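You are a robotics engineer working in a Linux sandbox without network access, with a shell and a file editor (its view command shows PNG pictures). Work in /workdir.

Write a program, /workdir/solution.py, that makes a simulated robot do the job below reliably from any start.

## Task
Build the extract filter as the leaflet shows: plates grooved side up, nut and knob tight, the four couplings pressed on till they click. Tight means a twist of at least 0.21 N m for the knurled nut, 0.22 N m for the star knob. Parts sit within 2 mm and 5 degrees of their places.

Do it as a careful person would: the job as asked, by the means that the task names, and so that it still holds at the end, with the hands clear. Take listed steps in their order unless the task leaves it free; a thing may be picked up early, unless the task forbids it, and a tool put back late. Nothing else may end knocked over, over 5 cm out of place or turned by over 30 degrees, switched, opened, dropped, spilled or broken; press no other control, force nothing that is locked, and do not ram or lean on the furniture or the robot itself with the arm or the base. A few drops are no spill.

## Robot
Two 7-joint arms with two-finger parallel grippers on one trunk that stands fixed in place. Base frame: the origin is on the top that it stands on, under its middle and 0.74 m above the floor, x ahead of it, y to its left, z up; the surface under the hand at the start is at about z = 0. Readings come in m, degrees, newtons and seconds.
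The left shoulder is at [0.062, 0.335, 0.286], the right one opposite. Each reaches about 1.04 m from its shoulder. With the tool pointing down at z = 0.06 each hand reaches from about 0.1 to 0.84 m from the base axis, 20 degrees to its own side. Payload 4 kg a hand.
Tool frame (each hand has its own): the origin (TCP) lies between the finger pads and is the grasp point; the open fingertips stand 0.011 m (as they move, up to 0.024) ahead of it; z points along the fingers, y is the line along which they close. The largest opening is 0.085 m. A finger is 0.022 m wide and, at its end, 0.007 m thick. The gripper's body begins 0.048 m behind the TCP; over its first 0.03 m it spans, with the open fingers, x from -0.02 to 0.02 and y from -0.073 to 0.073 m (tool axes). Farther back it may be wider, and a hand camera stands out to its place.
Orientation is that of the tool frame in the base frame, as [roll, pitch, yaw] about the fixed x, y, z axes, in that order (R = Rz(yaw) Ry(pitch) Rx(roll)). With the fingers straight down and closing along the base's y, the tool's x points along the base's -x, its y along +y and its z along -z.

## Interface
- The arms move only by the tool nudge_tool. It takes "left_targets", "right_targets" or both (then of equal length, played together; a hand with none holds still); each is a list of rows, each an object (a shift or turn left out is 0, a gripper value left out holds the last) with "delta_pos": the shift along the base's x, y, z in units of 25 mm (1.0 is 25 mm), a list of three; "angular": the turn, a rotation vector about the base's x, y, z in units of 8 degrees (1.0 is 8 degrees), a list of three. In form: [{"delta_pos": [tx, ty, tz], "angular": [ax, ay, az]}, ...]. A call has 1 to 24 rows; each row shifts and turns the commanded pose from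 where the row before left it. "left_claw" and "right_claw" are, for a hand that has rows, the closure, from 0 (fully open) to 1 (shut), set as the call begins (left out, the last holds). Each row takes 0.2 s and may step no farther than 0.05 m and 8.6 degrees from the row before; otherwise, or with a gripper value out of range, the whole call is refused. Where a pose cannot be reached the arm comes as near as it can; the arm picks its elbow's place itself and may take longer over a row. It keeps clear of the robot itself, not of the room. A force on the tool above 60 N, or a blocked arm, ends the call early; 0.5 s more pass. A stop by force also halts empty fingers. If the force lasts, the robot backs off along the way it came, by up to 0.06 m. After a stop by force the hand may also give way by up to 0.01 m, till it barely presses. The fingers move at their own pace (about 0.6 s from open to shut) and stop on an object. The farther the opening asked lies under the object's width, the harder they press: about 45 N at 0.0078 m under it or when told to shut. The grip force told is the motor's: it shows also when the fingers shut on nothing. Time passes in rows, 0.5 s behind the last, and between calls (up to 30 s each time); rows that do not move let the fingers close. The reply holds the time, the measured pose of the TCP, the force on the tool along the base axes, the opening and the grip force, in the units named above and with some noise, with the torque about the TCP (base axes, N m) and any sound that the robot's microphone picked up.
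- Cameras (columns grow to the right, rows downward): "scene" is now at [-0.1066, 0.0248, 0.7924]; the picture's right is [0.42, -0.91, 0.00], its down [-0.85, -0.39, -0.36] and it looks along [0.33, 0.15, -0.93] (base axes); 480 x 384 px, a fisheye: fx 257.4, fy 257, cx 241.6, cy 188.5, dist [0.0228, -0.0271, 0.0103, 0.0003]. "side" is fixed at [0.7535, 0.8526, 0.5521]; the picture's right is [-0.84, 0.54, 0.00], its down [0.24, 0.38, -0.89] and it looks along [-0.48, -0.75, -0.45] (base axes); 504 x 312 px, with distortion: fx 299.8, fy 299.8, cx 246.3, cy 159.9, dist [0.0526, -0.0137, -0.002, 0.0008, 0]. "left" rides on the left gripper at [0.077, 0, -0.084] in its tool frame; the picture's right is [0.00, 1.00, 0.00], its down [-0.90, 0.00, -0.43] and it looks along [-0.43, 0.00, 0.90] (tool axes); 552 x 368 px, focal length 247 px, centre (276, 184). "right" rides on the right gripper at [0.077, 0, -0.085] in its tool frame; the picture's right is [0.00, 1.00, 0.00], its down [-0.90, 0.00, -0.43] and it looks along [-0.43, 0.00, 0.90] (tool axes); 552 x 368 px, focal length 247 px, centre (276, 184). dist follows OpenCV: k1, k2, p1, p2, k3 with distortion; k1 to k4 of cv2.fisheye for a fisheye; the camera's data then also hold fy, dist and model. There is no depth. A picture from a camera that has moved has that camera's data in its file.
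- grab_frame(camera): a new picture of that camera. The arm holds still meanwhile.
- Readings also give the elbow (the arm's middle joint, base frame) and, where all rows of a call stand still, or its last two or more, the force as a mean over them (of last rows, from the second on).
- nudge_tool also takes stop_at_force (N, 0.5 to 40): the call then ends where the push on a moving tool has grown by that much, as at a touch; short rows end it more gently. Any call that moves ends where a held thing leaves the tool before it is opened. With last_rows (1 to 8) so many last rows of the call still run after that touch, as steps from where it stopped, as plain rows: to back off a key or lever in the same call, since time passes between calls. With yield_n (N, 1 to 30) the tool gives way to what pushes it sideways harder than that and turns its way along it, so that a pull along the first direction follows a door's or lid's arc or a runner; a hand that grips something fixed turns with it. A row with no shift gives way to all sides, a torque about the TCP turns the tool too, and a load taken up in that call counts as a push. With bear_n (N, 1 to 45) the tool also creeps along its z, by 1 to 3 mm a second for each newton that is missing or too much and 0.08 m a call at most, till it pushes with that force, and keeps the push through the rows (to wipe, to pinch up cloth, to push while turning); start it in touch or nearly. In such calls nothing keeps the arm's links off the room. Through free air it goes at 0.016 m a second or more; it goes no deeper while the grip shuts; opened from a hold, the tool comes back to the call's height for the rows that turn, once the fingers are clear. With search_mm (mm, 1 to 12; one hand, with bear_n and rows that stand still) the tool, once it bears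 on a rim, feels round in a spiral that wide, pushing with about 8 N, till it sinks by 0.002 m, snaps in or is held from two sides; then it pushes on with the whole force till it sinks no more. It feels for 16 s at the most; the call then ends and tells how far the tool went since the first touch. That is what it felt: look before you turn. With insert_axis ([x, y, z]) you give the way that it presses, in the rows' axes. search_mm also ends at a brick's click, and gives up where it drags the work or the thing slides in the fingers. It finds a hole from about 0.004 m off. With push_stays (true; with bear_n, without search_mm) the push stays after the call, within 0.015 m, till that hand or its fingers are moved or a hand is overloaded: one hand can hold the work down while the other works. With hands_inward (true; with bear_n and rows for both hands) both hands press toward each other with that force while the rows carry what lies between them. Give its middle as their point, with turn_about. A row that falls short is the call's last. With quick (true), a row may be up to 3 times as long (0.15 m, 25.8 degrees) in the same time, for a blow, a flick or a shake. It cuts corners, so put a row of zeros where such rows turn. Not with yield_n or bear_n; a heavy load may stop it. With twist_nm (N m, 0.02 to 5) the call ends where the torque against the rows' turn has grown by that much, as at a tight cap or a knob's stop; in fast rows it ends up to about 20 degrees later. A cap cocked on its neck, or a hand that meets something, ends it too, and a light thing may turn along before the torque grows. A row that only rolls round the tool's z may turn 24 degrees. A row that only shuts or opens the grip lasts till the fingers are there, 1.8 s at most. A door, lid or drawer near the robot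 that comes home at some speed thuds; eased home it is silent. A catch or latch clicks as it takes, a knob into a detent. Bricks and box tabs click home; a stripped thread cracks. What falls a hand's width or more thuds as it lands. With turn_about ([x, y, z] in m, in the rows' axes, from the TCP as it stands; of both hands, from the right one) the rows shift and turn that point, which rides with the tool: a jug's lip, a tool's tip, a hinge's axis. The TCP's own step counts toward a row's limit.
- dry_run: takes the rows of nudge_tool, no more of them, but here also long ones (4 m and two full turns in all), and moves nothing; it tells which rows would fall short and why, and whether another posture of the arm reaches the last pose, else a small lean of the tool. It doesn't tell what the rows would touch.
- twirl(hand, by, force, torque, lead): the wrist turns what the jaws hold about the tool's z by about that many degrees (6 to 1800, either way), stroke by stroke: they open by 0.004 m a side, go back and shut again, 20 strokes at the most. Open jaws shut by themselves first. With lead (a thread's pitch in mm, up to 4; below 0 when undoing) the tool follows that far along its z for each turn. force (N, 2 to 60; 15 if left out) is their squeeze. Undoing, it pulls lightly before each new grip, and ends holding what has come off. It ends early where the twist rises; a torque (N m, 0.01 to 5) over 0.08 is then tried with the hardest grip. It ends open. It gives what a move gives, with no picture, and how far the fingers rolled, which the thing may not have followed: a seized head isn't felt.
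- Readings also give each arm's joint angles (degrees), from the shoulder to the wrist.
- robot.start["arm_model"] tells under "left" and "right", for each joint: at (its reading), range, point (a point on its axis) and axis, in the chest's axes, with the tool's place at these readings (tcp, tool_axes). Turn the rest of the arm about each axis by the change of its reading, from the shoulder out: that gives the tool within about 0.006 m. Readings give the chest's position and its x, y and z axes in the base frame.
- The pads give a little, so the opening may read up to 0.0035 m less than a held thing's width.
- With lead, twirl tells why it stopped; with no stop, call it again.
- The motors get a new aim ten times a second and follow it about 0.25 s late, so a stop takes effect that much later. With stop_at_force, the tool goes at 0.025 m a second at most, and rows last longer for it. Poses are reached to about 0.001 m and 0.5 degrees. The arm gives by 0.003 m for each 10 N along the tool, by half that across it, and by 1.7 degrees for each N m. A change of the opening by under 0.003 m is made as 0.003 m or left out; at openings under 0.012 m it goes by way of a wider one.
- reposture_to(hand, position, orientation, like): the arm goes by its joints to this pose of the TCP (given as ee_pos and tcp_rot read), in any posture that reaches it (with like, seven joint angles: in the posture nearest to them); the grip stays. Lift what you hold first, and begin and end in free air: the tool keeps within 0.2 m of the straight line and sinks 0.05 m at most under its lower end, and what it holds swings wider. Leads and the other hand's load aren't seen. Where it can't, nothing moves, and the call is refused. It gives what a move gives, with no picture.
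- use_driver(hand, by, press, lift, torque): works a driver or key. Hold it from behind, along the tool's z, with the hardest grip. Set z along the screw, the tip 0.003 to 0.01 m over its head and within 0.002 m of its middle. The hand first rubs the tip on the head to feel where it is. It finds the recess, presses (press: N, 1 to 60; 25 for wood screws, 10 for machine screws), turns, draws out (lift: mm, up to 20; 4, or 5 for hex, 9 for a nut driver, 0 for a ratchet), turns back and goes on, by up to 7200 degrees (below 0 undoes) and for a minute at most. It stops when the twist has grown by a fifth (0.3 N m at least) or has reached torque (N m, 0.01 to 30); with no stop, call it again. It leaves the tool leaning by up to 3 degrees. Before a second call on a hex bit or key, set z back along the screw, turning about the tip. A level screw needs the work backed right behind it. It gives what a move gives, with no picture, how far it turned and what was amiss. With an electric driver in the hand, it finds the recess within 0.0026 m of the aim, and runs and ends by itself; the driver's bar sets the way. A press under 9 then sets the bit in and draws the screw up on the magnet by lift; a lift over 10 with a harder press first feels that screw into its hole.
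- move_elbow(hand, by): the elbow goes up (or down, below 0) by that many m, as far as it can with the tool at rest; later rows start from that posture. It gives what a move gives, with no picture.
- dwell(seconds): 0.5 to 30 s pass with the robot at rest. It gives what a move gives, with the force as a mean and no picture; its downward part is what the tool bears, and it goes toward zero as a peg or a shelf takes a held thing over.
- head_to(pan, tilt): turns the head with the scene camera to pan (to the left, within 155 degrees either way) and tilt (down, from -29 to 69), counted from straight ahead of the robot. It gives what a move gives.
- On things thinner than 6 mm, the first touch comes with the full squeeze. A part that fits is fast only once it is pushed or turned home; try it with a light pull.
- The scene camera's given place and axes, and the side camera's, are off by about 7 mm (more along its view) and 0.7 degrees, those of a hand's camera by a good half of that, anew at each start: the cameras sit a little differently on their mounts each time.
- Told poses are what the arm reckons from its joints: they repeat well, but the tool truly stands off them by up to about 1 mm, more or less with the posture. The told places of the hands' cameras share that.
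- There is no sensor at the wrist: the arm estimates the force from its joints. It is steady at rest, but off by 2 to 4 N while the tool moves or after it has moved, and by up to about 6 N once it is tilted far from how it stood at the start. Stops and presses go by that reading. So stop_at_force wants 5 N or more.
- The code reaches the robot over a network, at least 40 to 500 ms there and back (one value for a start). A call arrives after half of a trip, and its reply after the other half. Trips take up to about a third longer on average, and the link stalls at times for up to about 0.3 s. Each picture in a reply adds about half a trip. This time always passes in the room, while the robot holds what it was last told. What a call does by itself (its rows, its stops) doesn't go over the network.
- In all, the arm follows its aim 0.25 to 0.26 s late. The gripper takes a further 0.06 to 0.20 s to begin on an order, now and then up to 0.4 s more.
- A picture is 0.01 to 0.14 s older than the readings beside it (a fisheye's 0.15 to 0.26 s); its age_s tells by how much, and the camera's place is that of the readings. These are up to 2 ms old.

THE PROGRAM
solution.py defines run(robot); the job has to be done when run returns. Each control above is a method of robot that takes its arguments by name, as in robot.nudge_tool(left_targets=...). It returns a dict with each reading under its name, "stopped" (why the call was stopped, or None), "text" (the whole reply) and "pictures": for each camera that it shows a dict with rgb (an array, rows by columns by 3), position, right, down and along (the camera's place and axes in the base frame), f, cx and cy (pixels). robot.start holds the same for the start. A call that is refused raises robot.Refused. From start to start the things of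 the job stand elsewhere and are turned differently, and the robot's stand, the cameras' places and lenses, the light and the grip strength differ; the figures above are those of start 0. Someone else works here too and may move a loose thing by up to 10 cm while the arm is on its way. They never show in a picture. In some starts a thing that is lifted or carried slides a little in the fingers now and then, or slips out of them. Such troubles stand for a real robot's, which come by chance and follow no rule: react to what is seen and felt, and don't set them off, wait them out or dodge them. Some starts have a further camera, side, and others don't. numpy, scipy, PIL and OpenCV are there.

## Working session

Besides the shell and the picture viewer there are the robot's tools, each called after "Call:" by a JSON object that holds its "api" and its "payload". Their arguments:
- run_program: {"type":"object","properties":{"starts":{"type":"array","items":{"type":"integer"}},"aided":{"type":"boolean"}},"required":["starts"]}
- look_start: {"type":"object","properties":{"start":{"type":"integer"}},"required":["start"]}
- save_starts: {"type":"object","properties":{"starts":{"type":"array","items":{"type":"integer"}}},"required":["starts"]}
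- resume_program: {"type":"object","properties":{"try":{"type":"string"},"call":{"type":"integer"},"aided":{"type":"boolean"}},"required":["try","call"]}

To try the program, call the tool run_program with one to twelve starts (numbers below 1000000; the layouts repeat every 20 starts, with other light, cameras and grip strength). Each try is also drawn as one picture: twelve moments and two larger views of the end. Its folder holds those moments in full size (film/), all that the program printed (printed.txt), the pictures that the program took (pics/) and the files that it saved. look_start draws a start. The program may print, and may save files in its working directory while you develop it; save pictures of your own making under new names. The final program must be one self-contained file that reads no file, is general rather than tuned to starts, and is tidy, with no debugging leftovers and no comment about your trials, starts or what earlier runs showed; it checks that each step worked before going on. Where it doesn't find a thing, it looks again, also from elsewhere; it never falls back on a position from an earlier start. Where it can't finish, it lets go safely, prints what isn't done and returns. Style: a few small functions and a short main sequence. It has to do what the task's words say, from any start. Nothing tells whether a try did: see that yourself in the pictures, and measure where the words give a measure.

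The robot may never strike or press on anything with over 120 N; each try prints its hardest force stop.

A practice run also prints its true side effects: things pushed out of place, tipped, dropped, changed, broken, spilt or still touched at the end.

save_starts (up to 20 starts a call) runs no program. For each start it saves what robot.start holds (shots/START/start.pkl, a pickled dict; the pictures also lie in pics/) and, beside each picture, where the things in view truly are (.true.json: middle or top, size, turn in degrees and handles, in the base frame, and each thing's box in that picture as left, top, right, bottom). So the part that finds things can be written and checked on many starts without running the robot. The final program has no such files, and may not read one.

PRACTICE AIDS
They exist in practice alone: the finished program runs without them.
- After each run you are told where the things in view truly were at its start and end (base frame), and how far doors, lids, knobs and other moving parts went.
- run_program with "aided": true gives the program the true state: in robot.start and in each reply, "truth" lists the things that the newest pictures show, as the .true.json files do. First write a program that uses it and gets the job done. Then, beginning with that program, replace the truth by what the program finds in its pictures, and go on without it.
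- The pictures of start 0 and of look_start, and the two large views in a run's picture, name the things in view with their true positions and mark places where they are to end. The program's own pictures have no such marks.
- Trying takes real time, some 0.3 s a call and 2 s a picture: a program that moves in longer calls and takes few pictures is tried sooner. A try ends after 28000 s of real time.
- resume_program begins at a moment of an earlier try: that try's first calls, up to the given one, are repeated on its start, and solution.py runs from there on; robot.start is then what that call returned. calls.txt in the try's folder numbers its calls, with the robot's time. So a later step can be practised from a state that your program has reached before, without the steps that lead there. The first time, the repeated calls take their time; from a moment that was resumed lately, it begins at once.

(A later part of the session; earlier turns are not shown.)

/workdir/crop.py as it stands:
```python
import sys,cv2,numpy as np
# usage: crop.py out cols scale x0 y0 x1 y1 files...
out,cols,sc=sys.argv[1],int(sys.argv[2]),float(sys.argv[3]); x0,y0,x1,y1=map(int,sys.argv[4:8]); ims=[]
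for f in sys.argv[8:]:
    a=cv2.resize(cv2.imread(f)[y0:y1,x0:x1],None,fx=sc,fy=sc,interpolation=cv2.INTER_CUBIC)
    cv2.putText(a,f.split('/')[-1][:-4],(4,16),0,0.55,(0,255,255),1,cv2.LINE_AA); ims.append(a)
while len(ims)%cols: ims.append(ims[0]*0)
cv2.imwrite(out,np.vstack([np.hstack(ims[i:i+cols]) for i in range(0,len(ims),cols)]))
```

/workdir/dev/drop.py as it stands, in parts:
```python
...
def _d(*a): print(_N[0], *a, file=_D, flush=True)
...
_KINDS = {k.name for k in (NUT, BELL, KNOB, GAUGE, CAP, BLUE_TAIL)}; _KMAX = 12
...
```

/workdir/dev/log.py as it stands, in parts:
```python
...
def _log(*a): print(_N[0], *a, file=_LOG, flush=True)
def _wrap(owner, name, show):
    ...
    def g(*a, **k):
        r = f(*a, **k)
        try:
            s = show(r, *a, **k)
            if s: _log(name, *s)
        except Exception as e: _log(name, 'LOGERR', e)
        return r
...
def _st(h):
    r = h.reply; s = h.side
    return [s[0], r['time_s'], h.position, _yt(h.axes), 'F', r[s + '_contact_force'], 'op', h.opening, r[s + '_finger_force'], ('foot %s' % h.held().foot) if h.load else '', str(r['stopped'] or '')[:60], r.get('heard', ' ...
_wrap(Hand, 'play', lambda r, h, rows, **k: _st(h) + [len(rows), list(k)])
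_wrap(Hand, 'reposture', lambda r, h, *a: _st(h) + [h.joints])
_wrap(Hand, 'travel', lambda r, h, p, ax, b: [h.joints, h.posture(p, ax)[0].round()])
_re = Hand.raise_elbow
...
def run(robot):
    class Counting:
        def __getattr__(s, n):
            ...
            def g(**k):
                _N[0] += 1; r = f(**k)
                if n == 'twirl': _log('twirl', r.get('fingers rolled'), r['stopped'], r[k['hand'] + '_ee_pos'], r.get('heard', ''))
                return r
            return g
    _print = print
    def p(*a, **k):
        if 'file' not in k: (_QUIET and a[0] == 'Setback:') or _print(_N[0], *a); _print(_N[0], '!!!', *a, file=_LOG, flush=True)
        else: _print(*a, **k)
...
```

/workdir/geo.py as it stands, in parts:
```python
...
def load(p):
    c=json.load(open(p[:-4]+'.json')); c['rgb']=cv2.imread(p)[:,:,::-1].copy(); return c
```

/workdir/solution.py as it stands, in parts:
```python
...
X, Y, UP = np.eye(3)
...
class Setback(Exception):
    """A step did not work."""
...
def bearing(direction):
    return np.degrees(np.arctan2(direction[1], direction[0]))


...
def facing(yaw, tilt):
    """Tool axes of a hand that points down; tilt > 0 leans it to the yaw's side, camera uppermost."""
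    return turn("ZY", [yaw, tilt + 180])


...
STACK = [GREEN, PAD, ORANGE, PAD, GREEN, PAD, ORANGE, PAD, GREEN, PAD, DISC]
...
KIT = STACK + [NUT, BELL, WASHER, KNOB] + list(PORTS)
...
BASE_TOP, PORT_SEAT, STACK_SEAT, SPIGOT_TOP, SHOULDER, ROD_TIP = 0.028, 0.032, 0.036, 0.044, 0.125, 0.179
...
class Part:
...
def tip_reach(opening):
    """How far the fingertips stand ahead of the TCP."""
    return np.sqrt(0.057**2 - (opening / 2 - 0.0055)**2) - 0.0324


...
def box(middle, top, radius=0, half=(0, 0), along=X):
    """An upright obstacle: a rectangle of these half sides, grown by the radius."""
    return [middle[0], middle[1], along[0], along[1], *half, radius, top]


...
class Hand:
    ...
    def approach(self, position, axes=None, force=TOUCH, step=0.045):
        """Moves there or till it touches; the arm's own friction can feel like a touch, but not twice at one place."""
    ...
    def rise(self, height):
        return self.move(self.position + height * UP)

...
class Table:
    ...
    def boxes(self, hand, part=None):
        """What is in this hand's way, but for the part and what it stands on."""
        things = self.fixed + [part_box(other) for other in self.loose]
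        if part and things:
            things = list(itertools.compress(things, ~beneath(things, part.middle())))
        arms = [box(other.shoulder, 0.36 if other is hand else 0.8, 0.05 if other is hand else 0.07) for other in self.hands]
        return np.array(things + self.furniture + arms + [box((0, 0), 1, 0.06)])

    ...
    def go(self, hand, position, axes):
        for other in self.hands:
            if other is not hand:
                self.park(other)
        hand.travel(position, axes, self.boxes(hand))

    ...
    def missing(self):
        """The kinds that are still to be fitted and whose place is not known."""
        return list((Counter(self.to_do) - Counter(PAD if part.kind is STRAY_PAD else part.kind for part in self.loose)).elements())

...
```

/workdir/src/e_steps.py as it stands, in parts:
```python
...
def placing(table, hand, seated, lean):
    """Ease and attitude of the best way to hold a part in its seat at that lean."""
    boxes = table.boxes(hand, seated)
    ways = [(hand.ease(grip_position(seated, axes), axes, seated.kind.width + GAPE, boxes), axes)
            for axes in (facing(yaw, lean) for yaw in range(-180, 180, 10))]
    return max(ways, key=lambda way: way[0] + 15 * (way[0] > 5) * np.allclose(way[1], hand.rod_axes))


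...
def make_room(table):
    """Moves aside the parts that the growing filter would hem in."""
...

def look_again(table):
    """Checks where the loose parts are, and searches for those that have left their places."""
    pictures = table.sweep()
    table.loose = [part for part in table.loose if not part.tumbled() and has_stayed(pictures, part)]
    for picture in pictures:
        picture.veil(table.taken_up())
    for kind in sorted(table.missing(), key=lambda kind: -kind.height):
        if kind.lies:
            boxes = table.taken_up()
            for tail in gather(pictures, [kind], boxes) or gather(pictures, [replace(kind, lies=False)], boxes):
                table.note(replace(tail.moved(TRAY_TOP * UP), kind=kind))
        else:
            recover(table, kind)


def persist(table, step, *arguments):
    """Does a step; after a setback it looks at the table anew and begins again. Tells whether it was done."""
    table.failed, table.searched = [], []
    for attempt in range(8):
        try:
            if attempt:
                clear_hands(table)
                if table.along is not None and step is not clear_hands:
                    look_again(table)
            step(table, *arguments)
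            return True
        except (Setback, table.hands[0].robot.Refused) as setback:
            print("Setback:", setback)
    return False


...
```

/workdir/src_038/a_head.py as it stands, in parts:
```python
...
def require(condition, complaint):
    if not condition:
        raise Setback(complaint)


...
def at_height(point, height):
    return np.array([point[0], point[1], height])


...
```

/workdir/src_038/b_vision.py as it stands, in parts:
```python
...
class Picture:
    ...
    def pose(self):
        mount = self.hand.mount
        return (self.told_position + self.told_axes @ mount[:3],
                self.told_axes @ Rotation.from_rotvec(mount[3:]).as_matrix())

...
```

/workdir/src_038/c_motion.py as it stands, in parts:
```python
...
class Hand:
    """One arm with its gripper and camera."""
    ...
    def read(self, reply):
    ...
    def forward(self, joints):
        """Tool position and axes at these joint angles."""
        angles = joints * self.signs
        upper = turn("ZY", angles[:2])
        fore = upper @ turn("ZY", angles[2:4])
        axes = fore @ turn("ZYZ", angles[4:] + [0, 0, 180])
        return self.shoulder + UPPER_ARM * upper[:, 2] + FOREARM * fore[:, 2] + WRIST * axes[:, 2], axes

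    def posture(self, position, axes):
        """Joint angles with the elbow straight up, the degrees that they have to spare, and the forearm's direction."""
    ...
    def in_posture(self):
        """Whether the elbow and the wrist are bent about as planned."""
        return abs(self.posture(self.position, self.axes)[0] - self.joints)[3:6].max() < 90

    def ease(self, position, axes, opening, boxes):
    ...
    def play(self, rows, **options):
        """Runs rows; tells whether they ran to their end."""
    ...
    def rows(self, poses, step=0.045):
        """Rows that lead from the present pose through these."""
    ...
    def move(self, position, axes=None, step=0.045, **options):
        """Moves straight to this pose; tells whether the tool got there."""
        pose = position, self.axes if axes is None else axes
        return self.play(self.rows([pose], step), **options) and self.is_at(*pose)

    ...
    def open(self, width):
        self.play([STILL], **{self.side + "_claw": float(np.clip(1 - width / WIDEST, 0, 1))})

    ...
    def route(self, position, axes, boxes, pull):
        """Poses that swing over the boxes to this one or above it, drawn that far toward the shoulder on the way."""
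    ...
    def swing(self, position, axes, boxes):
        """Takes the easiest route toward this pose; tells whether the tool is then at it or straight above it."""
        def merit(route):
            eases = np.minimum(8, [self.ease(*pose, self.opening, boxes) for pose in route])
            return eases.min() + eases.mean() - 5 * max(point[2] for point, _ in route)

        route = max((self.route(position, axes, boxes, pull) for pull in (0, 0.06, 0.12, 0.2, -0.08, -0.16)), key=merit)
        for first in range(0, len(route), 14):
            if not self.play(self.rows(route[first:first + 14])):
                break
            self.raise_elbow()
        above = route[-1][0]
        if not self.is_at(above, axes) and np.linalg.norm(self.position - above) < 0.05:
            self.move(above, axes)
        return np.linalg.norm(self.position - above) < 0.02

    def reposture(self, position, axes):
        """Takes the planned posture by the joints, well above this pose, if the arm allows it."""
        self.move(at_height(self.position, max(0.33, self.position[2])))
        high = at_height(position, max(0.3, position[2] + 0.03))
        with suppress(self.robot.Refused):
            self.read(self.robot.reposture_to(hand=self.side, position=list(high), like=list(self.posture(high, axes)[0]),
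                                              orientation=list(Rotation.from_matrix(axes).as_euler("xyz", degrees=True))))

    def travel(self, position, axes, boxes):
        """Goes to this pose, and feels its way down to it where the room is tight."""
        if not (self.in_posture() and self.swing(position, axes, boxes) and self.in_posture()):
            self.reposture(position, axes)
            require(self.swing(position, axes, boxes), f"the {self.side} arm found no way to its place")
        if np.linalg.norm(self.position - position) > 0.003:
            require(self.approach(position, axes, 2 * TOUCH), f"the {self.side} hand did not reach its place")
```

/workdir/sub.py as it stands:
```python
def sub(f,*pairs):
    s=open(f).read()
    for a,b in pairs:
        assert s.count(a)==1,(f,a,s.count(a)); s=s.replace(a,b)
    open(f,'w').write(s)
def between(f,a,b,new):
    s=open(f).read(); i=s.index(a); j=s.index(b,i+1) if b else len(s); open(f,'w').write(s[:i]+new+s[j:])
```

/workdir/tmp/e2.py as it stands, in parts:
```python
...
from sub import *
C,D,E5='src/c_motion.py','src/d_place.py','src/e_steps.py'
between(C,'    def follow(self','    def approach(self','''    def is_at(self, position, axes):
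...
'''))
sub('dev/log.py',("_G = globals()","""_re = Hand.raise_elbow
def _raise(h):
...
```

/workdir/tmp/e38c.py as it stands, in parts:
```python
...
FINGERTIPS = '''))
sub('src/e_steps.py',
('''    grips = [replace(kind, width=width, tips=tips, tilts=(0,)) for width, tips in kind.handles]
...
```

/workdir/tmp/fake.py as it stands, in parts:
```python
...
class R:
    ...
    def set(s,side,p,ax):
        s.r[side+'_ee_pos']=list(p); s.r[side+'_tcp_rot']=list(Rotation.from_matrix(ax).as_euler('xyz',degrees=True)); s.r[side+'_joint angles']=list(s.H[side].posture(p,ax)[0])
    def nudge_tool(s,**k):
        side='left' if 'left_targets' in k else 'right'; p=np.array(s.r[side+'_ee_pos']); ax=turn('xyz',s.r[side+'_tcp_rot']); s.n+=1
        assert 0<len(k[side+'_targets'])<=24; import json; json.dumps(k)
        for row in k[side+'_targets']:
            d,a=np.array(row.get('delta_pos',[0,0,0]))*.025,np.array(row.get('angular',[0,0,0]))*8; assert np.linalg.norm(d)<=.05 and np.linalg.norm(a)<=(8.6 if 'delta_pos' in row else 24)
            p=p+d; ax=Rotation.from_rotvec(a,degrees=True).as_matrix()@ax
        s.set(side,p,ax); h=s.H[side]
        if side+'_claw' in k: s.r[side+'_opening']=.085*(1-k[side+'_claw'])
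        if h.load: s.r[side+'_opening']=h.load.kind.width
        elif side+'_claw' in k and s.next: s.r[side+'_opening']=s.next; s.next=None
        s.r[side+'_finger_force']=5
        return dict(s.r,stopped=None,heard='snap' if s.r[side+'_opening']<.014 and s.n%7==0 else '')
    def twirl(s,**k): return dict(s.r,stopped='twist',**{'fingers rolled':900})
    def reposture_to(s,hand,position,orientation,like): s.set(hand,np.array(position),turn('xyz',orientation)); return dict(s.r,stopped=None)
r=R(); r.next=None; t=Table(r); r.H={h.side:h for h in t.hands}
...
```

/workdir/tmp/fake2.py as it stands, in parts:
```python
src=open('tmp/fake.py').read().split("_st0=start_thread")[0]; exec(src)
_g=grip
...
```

```bash
cd /workdir; cat tmp/st3.py; D=runs/038_start135; ls $D/film; python3 crop.py tmp/v.png 3 3 176 60 376 260 runs/038_start124/fit_079.jpg runs/038_start124/fit_187.jpg runs/038_start124/fit_341.jpg
```

```text
exec(open('tmp/rp.py').read())
f=lambda s:np.array(s.split(),float); R=[]
def links(j,mirror):
    a=j*np.array([-mirror,1,mirror,1,mirror,1,mirror]); up=turn('ZY',a[:2]); fo=up@turn('ZY',a[2:4]); s=np.array([.06,.33*mirror,.286]); e=s+UPPER_ARM*up[:,2]; w=e+FOREARM*fo[:,2]
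    return e,w,np.array([[*(s+t*(e-s)),.05] for t in np.linspace(.3,1,6)]+[[*(e+t*(w-e)),.047] for t in np.linspace(0,1,7)])
for d in sorted(glob.glob('runs/%s_start*'%sys.argv[1])):
    log=open(d+'/log.txt').read(); m=re.findall(r'take_stock rod \[(.*?)\] edge (\S+) leaflet \[(.*?)\]',log)[-1]; L=f(m[2]); back=np.r_[L[2:],0]; foot=np.r_[L[:2],0]-back*.08; edge=float(m[1])
    B=[box(foot+back*(e+.16)/2,1.75*e+.025,half=((.16-e)/2+.003,.216),along=back) for e in np.linspace(0,.14,11)]+[box((0.3, edge - 0.5), 0.17, half=(1, 0.5)), box((0.3, edge - 0.53), 0.27, half=(1, 0.5))]
    for m in re.finditer(r'(\d+) (?:play|reposture) (\w) [^\n]*\n\d+ travel \[(.*?)\] \[(.*?)\]',log):
        k=1 if m[2]=='l' else -1; j,c=f(m[3]),f(m[4]); e,w,S=links(j,k); e0,_,S0=links(c,k)
        R.append((d[5:8]+':'+d[14:],int(m[1]),m[2],np.linalg.norm(e-e0),distances(B,S).min(),distances(B,S0).min(),e[2],j.round(),abs(j[0])>130 or j[1]<-60))
a=np.array([r[3:7] for r in R]); print(len(R),'elbow dev pct',np.percentile(a[:,0],[50,90,99,100]).round(2),'room',np.percentile(a[:,1],[0,.3,1,5]).round(3),'elbow z',np.percentile(a[:,3],[0,1,5]).round(2),'flipped',np.mean([r[8] for r in R]).round(3))
for r in sorted(R,key=lambda r:r[4])[:10]+sorted(R,key=lambda r:-r[3])[:8]: print(*r[:3],np.round(r[3:7],3),r[7])
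00_0s.png
01_57s.png
02_113s.png
03_185s.png
04_301s.png
05_473s.png
06_658s.png
07_855s.png
08_1054s.png
09_1376s.png
10_1751s.png
11_2084s.png
```

View /workdir/tmp/v.png

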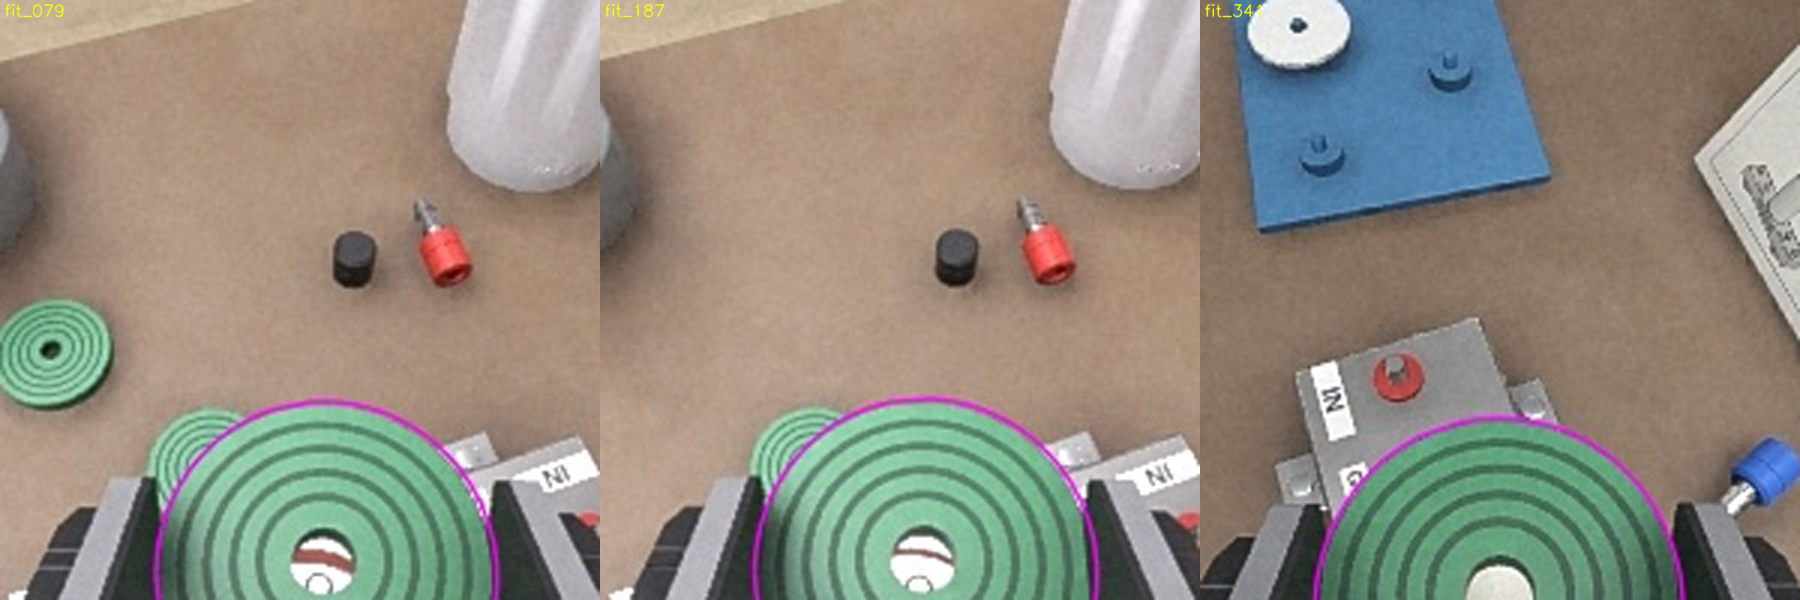

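```bash
cd /workdir; python3 - <<'E'
import glob,re
for f in sorted(glob.glob('runs/03[578]_start*/log.txt')):
    L=open(f).read().split('\n'); last=None; out=[]
    for i,l in enumerate(L):
        m=re.match(r'(\d+) (play|reposture) (\w) ([\d.]+)',l)
        if m:
            if m[2]=='reposture': out.append('%s%s%s'%(m[1],'R' if float(m[4])-last<1 else 'ok', [int(float(x)) for x in re.findall(r'\[([^\]]*)\]',l)[-1].split()]))
            last=float(m[4])
        if 'arm was bl' in l: out.append(l.split()[0]+'BLOCK')
    if out: print(f[5:17],' '.join(out[:7]).replace(', ',','),len(out))
E
grep -h "arm was bl" runs/03[578]_start*/log.txt | cut -c1-200; sed -n '/^def /,$p' tmp/fake2.py | head -5; cat lg.sh
```

```text
035_start114 67ok[21,28,-2,92,-46,81,122] 770ok[12,2,-8,107,-15,73,103] 2
035_start115 512ok[71,20,1,84,-15,78,103] 1
035_start116 239R[-18,51,-101,111,45,35,7] 253ok[-47,13,0,70,-8,105,134] 563BLOCK 583BLOCK 4
035_start119 212BLOCK 1
035_start120 528ok[75,45,1,67,67,25,-81] 1
035_start121 375ok[64,31,2,86,-59,33,80] 1
037_start41/ 1121ok[-13,0,-7,107,0,71,5] 1
037_start46/ 603ok[66,6,1,115,31,84,44] 1
037_start50/ 1147ok[67,21,0,81,0,77,-107] 1603ok[24,-8,0,117,8,83,-147] 1749R[-2,18,16,101,151,-105,-26] 1760ok[16,-7,-4,114,0,72,-100] 4
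037_start54/ 1141R[43,38,-3,75,110,-37,-87] 1148ok[-48,13,-2,70,-7,105,134] 2
037_start57/ 1453ok[47,55,-1,44,-58,68,89] 1
037_start58/ 516ok[-143,-24,3,126,6,87,26] 957ok[-48,13,-1,70,-8,105,134] 1075BLOCK 1156BLOCK 4
038_start130 439ok[71,8,1,98,0,73,-79] 578ok[-14,3,6,118,41,27,118] 2
038_start135 140R[175,-35,108,90,68,92,-175] 157BLOCK 159R[86,93,146,105,-52,92,-3] 160BLOCK 165R[87,91,142,98,-54,93,-17] 5
563 play r 1486.1 [0.2903 0.2377 0.1111] yaw -89 tilt 4 F [0.6, -0.5, 1.0] op 0.0 41.9  stopped in row 3 (right hand): the arm was blocked (hand on   3 []
583 play r 1512.7 [0.2883 0.238  0.1062] yaw -89 tilt 4 F [-0.1, 0.9, -1.4] op 0.0 41.2  stopped in row 3 (right hand): the arm was blocked (hand on   3 []
212 play r 431.5 [ 0.4472 -0.3871  0.051 ] yaw 79 tilt 48 F [1.0, -1.6, 1.7] op 0.0704 0.1  stopped in row 1 (right hand): the arm was blocked (forearm   1 ['stop_at_force']
1075 play r 2519.5 [ 0.0544 -0.4287  0.2506] yaw -190 tilt -40 F [0.0, -2.7, 0.1] op 0.0564 0.3  stopped in row 2 (right hand): the arm was blocked (arm near  2 ['stop_at_force']
1156 play r 2697.9 [ 0.056  -0.4282  0.2472] yaw -189 tilt -40 F [-1.5, -0.7, -1.1] op 0.0568 0.2  stopped in row 1 (right hand): the arm was blocked (arm near  2 ['stop_at_force']
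157 play r 372.2 [ 0.4269 -0.1935  0.1661] yaw -226 tilt 54 F [-2.3, -1.6, -1.5] op 0.0576 39.2 foot [ 0.431  -0.2028  0.144 ] stopped in row 8 (right hand): the arm was blocked (forearm   14 []
160 play r 378.2 [ 0.4511 -0.1506  0.1456] yaw -227 tilt 52 F [-1.9, -1.0, -1.3] op 0.0576 39.3 foot [ 0.4567 -0.1577  0.123 ] stopped in row 10 (right hand): the arm was blocked (forearm  12 []
def grip(h,k): r.next=k.width; return _g(h,k)
rng=np.random.default_rng(1)
for kind,tilt in ((KNOB,66),(KNOB,180),(GAUGE,68),(GAUGE,180),(CAP,90),(CAP,180),(BELL,90),(GREEN,180),(GREEN,90),(PAD,20),(PAD,90),(NUT,90),(WASHER,90)):
    keep=list(t.loose); me=[p for p in t.loose if p.kind is kind][0]; t.loose.remove(me); K=fallen(kind)
    p=Part(K,np.array([.42,-.1,0]),turn('ZY',[rng.uniform(0,360),tilt])@UP); p=p.moved(-p.bottom()*UP); s='%s %d:'%(kind.name,tilt)
#!/bin/bash
# lg.sh run from to
cut -c1-220 runs/$1*/log.txt | sed -E 's/stopped in row ([0-9]+) \([a-z]+ hand\): (.{14}).*( [0-9]+ \[.*)/STOP\1 \2\3/; s/stop_at_force/saf/; s/  +/ /g' | awk -v a=$2 -v b=$3 '$1+0>=a && $1+0<=b && $0 !~ /^ / && $2!="placing"'
```

```bash
cd /workdir; cat tmp/pl.py | head -20; ls -d runs/022*; python3 - <<'E'
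import glob,re,numpy as np
exec(open('tmp/rp.py').read())
class R: start=pickle.load(open('shots/0/start.pkl','rb'))
H={'l':Hand(R,'left'),'r':Hand(R,'right')}
# q3 drift at the end of travels, by the kind of travel
for f in sorted(glob.glob('runs/038_start*/log.txt')):
    prev={'l':0,'r':0}; out=[]; side=None
    for l in open(f):
        m=re.match(r'(\d+) play (\w) [\d.]+ \[(.*?)\]',l)
        if m: side=m[2]; p=np.array(m[3].split(),float); load='foot' in l
        m=re.match(r'(\d+) (travel|elbow \w) \[(.*?)\]',l)
        if m:
            q=np.array(m[3].split(),float)
            if abs(q[2])>90 and abs(prev[side])<=90: out.append('%s%s%s z%.2f q2=%d(from %d)%s'%(m[1],side,m[2][0],p[2],q[1],prev[side],'L'*load))
            prev[side]=q[2]
    print(f[14:17],'; '.join(out))
E
```

```text
exec(open('tmp/rp.py').read())
import time
def yt(ax): return '%d/%d' % (round(bearing(ax[:, 1]) - 90), round(np.degrees(np.arctan2(ax[2, 0], -ax[2, 2]))))
def table_of(st,run='021'):
    class R: start=pickle.load(open('shots/%d/start.pkl'%(st%20),'rb'))
    t=Table(R); PP,log=open_run('%s_start%d'%(run,st)); P=[PP[k] for k in sorted(PP)[:6]]
    t.rod,t.along=find_base(P); t.take_stock(P)
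    for h in t.hands: h.rod_axes=placing(t,h,Part(GREEN,at_height(t.rod,STACK_SEAT)),50)[1]
    return t,P
if __name__=='__main__':
  for st in map(int,sys.argv[2:]):
    t,P=table_of(st,sys.argv[1]); t0=time.time()
    F=np.array(t.furniture); print(st,'rod',t.rod[:2],round(bearing(t.along),1),'edge-rod %.3f'%(F[0,1]+.5-t.rod[1]),'leaflet',F[2,:2]-.08*F[2,2:4],round(bearing(F[2,2:4])),len(t.loose),'disc %.2f cap %.2f'%tuple([p.match for p in t.loose if p.kind is k][0] for k in (DISC,CAP)))
    z=.036; out=[]
    for k in KIT:
        seat=at_height(t.rod+PORTS.get(k,0)*t.along,{NUT:.122,BELL:.028,WASHER:.163,KNOB:.177}.get(k,.032 if k in PORTS else z)); z+=k.height
        pl={(h,l):placing(t,h,Part(k,seat),l) for h in t.hands for l in k.leans}
        parts=[p for p in t.loose if p.kind is k]
        d=taking(t,parts,lambda h,l:min(pl.get((h,l),(0,))[0],12 if l==k.leans[0] or k.lies else 7))
        s=k.name.split()[-1][:4]+':'
runs/022_start24
runs/022_start27
runs/022_start30
runs/022_start31
runs/022_start32
runs/022_start33
runs/022_start34
runs/022_start35
runs/022_start36
runs/022_start37
runs/022_start38
runs/022_start39
124 4le z0.39 q2=-29(from 0); 650lt z0.40 q2=-24(from 72)
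125 53le z0.30 q2=62(from -57)
126 605lt z0.40 q2=-18(from 80); 690le z0.40 q2=-32(from 25); 748rt z0.40 q2=-26(from 39)
127 507rt z0.40 q2=-24(from 23); 589lt z0.40 q2=-25(from 29)
128 
129 596rt z0.40 q2=-24(from 60)
130 375lt z0.40 q2=-14(from 80); 397lt z0.40 q2=-13(from 86); 572rt z0.40 q2=-14(from 77); 678rt z0.40 q2=-21(from 62)
131 498rt z0.40 q2=-13(from 73)
132 16lt z0.40 q2=-13(from 90)
133 387le z0.40 q2=-31(from 77); 516le z0.22 q2=39(from 46)L; 568lt z0.40 q2=-26(from 5); 640re z0.40 q2=-29(from 40); 733lt z0.40 q2=-27(from 6)
134 4rt z0.40 q2=-16(from 80); 31re z0.23 q2=33(from 58); 434re z0.39 q2=44(from -68)L; 607lt z0.40 q2=-21(from 82); 655re z0.40 q2=-29(from 30)
135 43rt z0.40 q2=-13(from 77); 151rt z0.40 q2=-19(from 68)L
```

```bash
cd /workdir; cat > tmp/e39.py <<'E'
from sub import *
f='src/c_motion.py'
sub(f,
('''        """Whether the elbow and the wrist are bent about as planned."""
        return abs(self.posture(self.position, self.axes)[0] - self.joints)[3:6].max() < 90
''','''        """Whether the arm is bent about as planned."""
        return abs(self.posture(self.position, self.axes)[0] - self.joints)[2:6].max() < 90

    def flipped(self):
        """Whether the shoulder has turned round behind the upper arm, where it soon meets its stop."""
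        return abs(self.joints[2]) > 90
'''),
('''        for first in range(0, len(route), 14):
            if not self.play(self.rows(route[first:first + 14])):
                break
''','''        was_flipped = self.flipped()
        for first in range(0, len(route), 14):
            if self.flipped() and not was_flipped or not self.play(self.rows(route[first:first + 14])):
                break
'''))
between(f,'    def reposture(','        if np.linalg.norm(self.position - position) > 0.003:','''    def reposture(self, position, axes, boxes):
        """Takes the planned posture by the joints, high up, if the arm allows it; then swings to this pose."""
        place, attitude = position, axes
        if self.flipped():  # the shoulder can only turn back while the upper arm stands upright
            swing, *_, roll = self.posture(self.position, self.axes)[0]
            place, attitude = self.forward(np.array([swing, 5, 0, 85, 0, 90, roll]))
            self.swing(place, attitude, boxes)
        self.move(at_height(self.position, max(0.33, self.position[2])))
        high = at_height(place, max(0.3, place[2] + 0.03))
        with suppress(self.robot.Refused):
            self.read(self.robot.reposture_to(hand=self.side, position=list(high), like=list(self.posture(high, attitude)[0]),
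                                              orientation=list(Rotation.from_matrix(attitude).as_euler("xyz", degrees=True))))
        return self.swing(position, axes, boxes)

    def travel(self, position, axes, boxes):
        """Goes to this pose, and feels its way down to it where the room is tight."""
        if not (self.in_posture() and self.swing(position, axes, boxes) and self.in_posture()):
            require(any(self.reposture(position, axes, boxes) for _ in range(3)), f"the {self.side} arm found no way to its place")
''')
sub('dev/log.py',("_wrap(Hand, 'reposture', lambda r, h, *a: _st(h) + [h.joints])\n",""),
("                _N[0] += 1; r = f(**k)\n","""                _N[0] += 1
                try: r = f(**k)
                except robot.Refused as e: _log('REFUSED', n, str(e)[:150]); raise
                if n == 'reposture_to': _log('reposture', k['hand'][0], r['time_s'], r[k['hand'] + '_ee_pos'], r[k['hand'] + '_joint angles'], np.round(k['like']), r['stopped'])
                if 'blocked' in str(r.get('stopped')): _log('BLOCKED', r['stopped'])
"""))
E
PYTHONPATH=. python3 tmp/e39.py; sed -n '/    def swing/,$p' src/c_motion.py; python3 - <<'E'
s=open('tmp/fake.py').read()
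s=s.replace("        s.set(side,p,ax); h=s.H[side]\n","""        s.set(side,p,ax); h=s.H[side]
        if len(k[side+'_targets'])>13 and s.n%17==0: s.flip[side]=True
        if s.flip.get(side): j=s.r[side+'_joint angles']; j[0]+=180; j[1]*=-1; j[2]=170
""").replace("s.n=0;","s.n=0; s.flip={};").replace("like): s.set(hand","like): s.flip[hand]=False; print(np.round(like),end=' '); s.set(hand")
open('tmp/fake3.py','w').write(s)
E
./build.sh dev/log.py; export OMP_NUM_THREADS=1; timeout 280 python3 tmp/fake3.py 30
```

```text
    def swing(self, position, axes, boxes):
        """Takes the easiest route toward this pose; tells whether the tool is then at it or straight above it."""
        def merit(route):
            eases = np.minimum(8, [self.ease(*pose, self.opening, boxes) for pose in route])
            return eases.min() + eases.mean() - 5 * max(point[2] for point, _ in route)

        route = max((self.route(position, axes, boxes, pull) for pull in (0, 0.06, 0.12, 0.2, -0.08, -0.16)), key=merit)
        was_flipped = self.flipped()
        for first in range(0, len(route), 14):
            if self.flipped() and not was_flipped or not self.play(self.rows(route[first:first + 14])):
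                break
            self.raise_elbow()
        above = route[-1][0]
        if not self.is_at(above, axes) and np.linalg.norm(self.position - above) < 0.05:
            self.move(above, axes)
        return np.linalg.norm(self.position - above) < 0.02

    def reposture(self, position, axes, boxes):
        """Takes the planned posture by the joints, high up, if the arm allows it; then swings to this pose."""
        place, attitude = position, axes
        if self.flipped():  # the shoulder can only turn back while the upper arm stands upright
            swing, *_, roll = self.posture(self.position, self.axes)[0]
            place, attitude = self.forward(np.array([swing, 5, 0, 85, 0, 90, roll]))
            self.swing(place, attitude, boxes)
        self.move(at_height(self.position, max(0.33, self.position[2])))
        high = at_height(place, max(0.3, place[2] + 0.03))
        with suppress(self.robot.Refused):
            self.read(self.robot.reposture_to(hand=self.side, position=list(high), like=list(self.posture(high, attitude)[0]),
                                              orientation=list(Rotation.from_matrix(attitude).as_euler("xyz", degrees=True))))
        return self.swing(position, axes, boxes)

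    def travel(self, position, axes, boxes):
        """Goes to this pose, and feels its way down to it where the room is tight."""
        if not (self.in_posture() and self.swing(position, axes, boxes) and self.in_posture()):
            require(any(self.reposture(position, axes, boxes) for _ in range(3)), f"the {self.side} arm found no way to its place")
        if np.linalg.norm(self.position - position) > 0.003:
            require(self.approach(position, axes, 2 * TOUCH), f"the {self.side} hand did not reach its place")


1421 solution.py
[  44.    5.   -0.   79.    0.   95. -131.] [43.  5. -0. 79. -0. 95. 71.] [ 46.   5.  -0.  79.   0.  95. -67.] 30 ok 431 calls 0 log errors
```

```bash
cd /workdir; cat > tmp/e39b.py <<'E'
from sub import *
f='src/e_steps.py'
sub(f,('def look_again(table):\n','def search(table):\n'),
('def persist(table, step','''def brush(table, offset):
    """Strokes across the base, that far along it from the rod, to push off whatever lies there."""
    across, ways = np.cross(UP, table.along), []
    for hand, yaw in itertools.product(table.hands, (0, 180)):
        axes = facing(bearing(across) + yaw, 0)
        middle = at_height(hand.rod + offset * table.along, BASE_TOP + 0.004 + tip_reach(0))
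        stroke = [middle + aside * across for aside in (-0.09, 0, 0.06)]
        ways.append((min(hand.ease(position, axes, 0, table.boxes(hand)) for position in stroke), hand, stroke, axes))
    ease, hand, stroke, axes = max(ways, key=lambda way: way[0])
    if ease > 0:
        hand.open(0)
        table.go(hand, stroke[0], axes)
        hand.approach(stroke[-1], axes)
        hand.rise(0.08)


def look_again(table):
    """Searches the table; a disc that isn't on it may lie on the base, where it is hard to tell from the metal."""
    search(table)
    if set(table.missing()) & set(STACK):
        brush(table, 0.1)
        brush(table, -0.1)
        search(table)


def persist(table, step'''))
E
PYTHONPATH=. python3 tmp/e39b.py; cat > dev/exp39.py <<'E'


# experiment: let discs fall on the base
_line_up = line_up; _rng2 = [None]; _dropped = set()
def line_up(table, hand, seat, height):
    n = len(table.to_do)
    if n not in _dropped and len(KIT) - n in (1, 2, 3):
        _dropped.add(n); _rng2[0] = _rng2[0] or np.random.default_rng(int(table.rod[0] * 1e6)); g = _rng2[0]
        kind = hand.load.kind; u = g.choice([-1, 1]) * g.uniform(.06, .135)
        place = at_height(table.rod + u * table.along + g.uniform(-.025, .025) * np.cross(UP, table.along), g.uniform(.07, .1))
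        _, axes = placing(table, hand, Part(kind, place), 50)
        table.go(hand, place - axes @ hand.load.foot, axes)
        hand.load = None; hand.open(kind.width + .008); _d('DROP', kind.name, place.round(3), 'u %.3f' % u)
        raise Setback('test drop')
    return _line_up(table, hand, seat, height)
_KINDS.clear()
_brush = brush
def brush(table, offset):
    n = _N[0]; _brush(table, offset); _d('  BRUSH', offset, _N[0] - n)
_search = search
def search(table):
    _TRUTH['now'] = {}; _TRUTH['seen'] = {}; _search(table)
    _d('  SEARCH missing', [k.name for k in table.missing()], sorted({(k[0], tuple(np.round(np.array(k[1]) - table.rod, 3).tolist()), t.get('tilt')) for k, t in _TRUTH['seen'].items() if t.get('tilt', 0) > 3 and ('pad' in k[0] or 'plate' in k[0])})[:3])
_persist3 = persist
def persist(table, step, *a):
    if a and len(KIT) - len(table.to_do) > 3: return False
    return True if step is make_room else _persist3(table, step, *a)
E
./build.sh dev/log.py; export OMP_NUM_THREADS=1; python3 - <<'E'
s=open('tmp/fake.py').read().split("make_room(t)")[0]+"""
for k in range(2):
    n=r.n; brush(t,.1); print(r.n-n,[h.position.round(3) for h in t.hands]); n=r.n; brush(t,-.1); print(r.n-n,[h.position.round(3) for h in t.hands]); t.fixed.append(box(t.rod,.11,.029))
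print(t.rod,t.along)
"""
open('tmp/fake4.py','w').write(s)
E
for s in 30 33 36; do timeout 100 python3 tmp/fake4.py $s; done; ./build.sh dev/log.py dev/drop.py dev/exp39.py; python3 -c "import ast;ast.parse(open('solution.py').read())"
```

```text
1446 solution.py
0 [array([0.352, 0.131, 0.432]), array([ 0.341, -0.158,  0.466])]
0 [array([0.352, 0.131, 0.432]), array([ 0.341, -0.158,  0.466])]
0 [array([0.352, 0.131, 0.432]), array([ 0.341, -0.158,  0.466])]
0 [array([0.352, 0.131, 0.432]), array([ 0.341, -0.158,  0.466])]
[0.2896 0.11   0.    ] [0.0013 1.     0.    ]
9 [array([0.34, 0.56, 0.4 ]), array([0.181, 0.26 , 0.136])]
5 [array([0.34, 0.56, 0.4 ]), array([0.18 , 0.06 , 0.136])]
5 [array([0.34, 0.56, 0.4 ]), array([0.181, 0.26 , 0.136])]
5 [array([0.34, 0.56, 0.4 ]), array([0.18 , 0.06 , 0.136])]
[0.2405 0.1604 0.    ] [0.0012 1.     0.    ]
10 [array([0.34, 0.56, 0.4 ]), array([0.232, 0.203, 0.136])]
0 [array([0.34, 0.56, 0.4 ]), array([0.232, 0.203, 0.136])]
5 [array([0.34, 0.56, 0.4 ]), array([0.232, 0.203, 0.136])]
0 [array([0.34, 0.56, 0.4 ]), array([0.232, 0.203, 0.136])]
[0.2924 0.1035 0.    ] [-0.0055  1.      0.    ]
1520 solution.py
```

```bash
cd /workdir && ls && wc -l src/*.py && cat build.sh
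```

```text
build.sh
crop.py
dev
dr.py
dv.py
geo.py
kn.py
lg.sh
lib0.py
lk.py
log.txt
mont.py
old
pics
runs
sh.sh
shots
slip.py
solution.py
src
src_021
src_022
src_028
src_031
src_033
src_034
src_035
src_037
src_038
start0
sub.py
tmp
  155 src/a_head.py
  285 src/b_vision.py
  256 src/c_motion.py
  213 src/d_place.py
  464 src/e_steps.py
 1373 total
#!/bin/bash
# build.sh [dev tails...]
cat src/*.py "$@" > solution.py && python3 -c "import ast;ast.parse(open('solution.py').read())" && python3 -m pyflakes solution.py 2>/dev/null; wc -l solution.py
```

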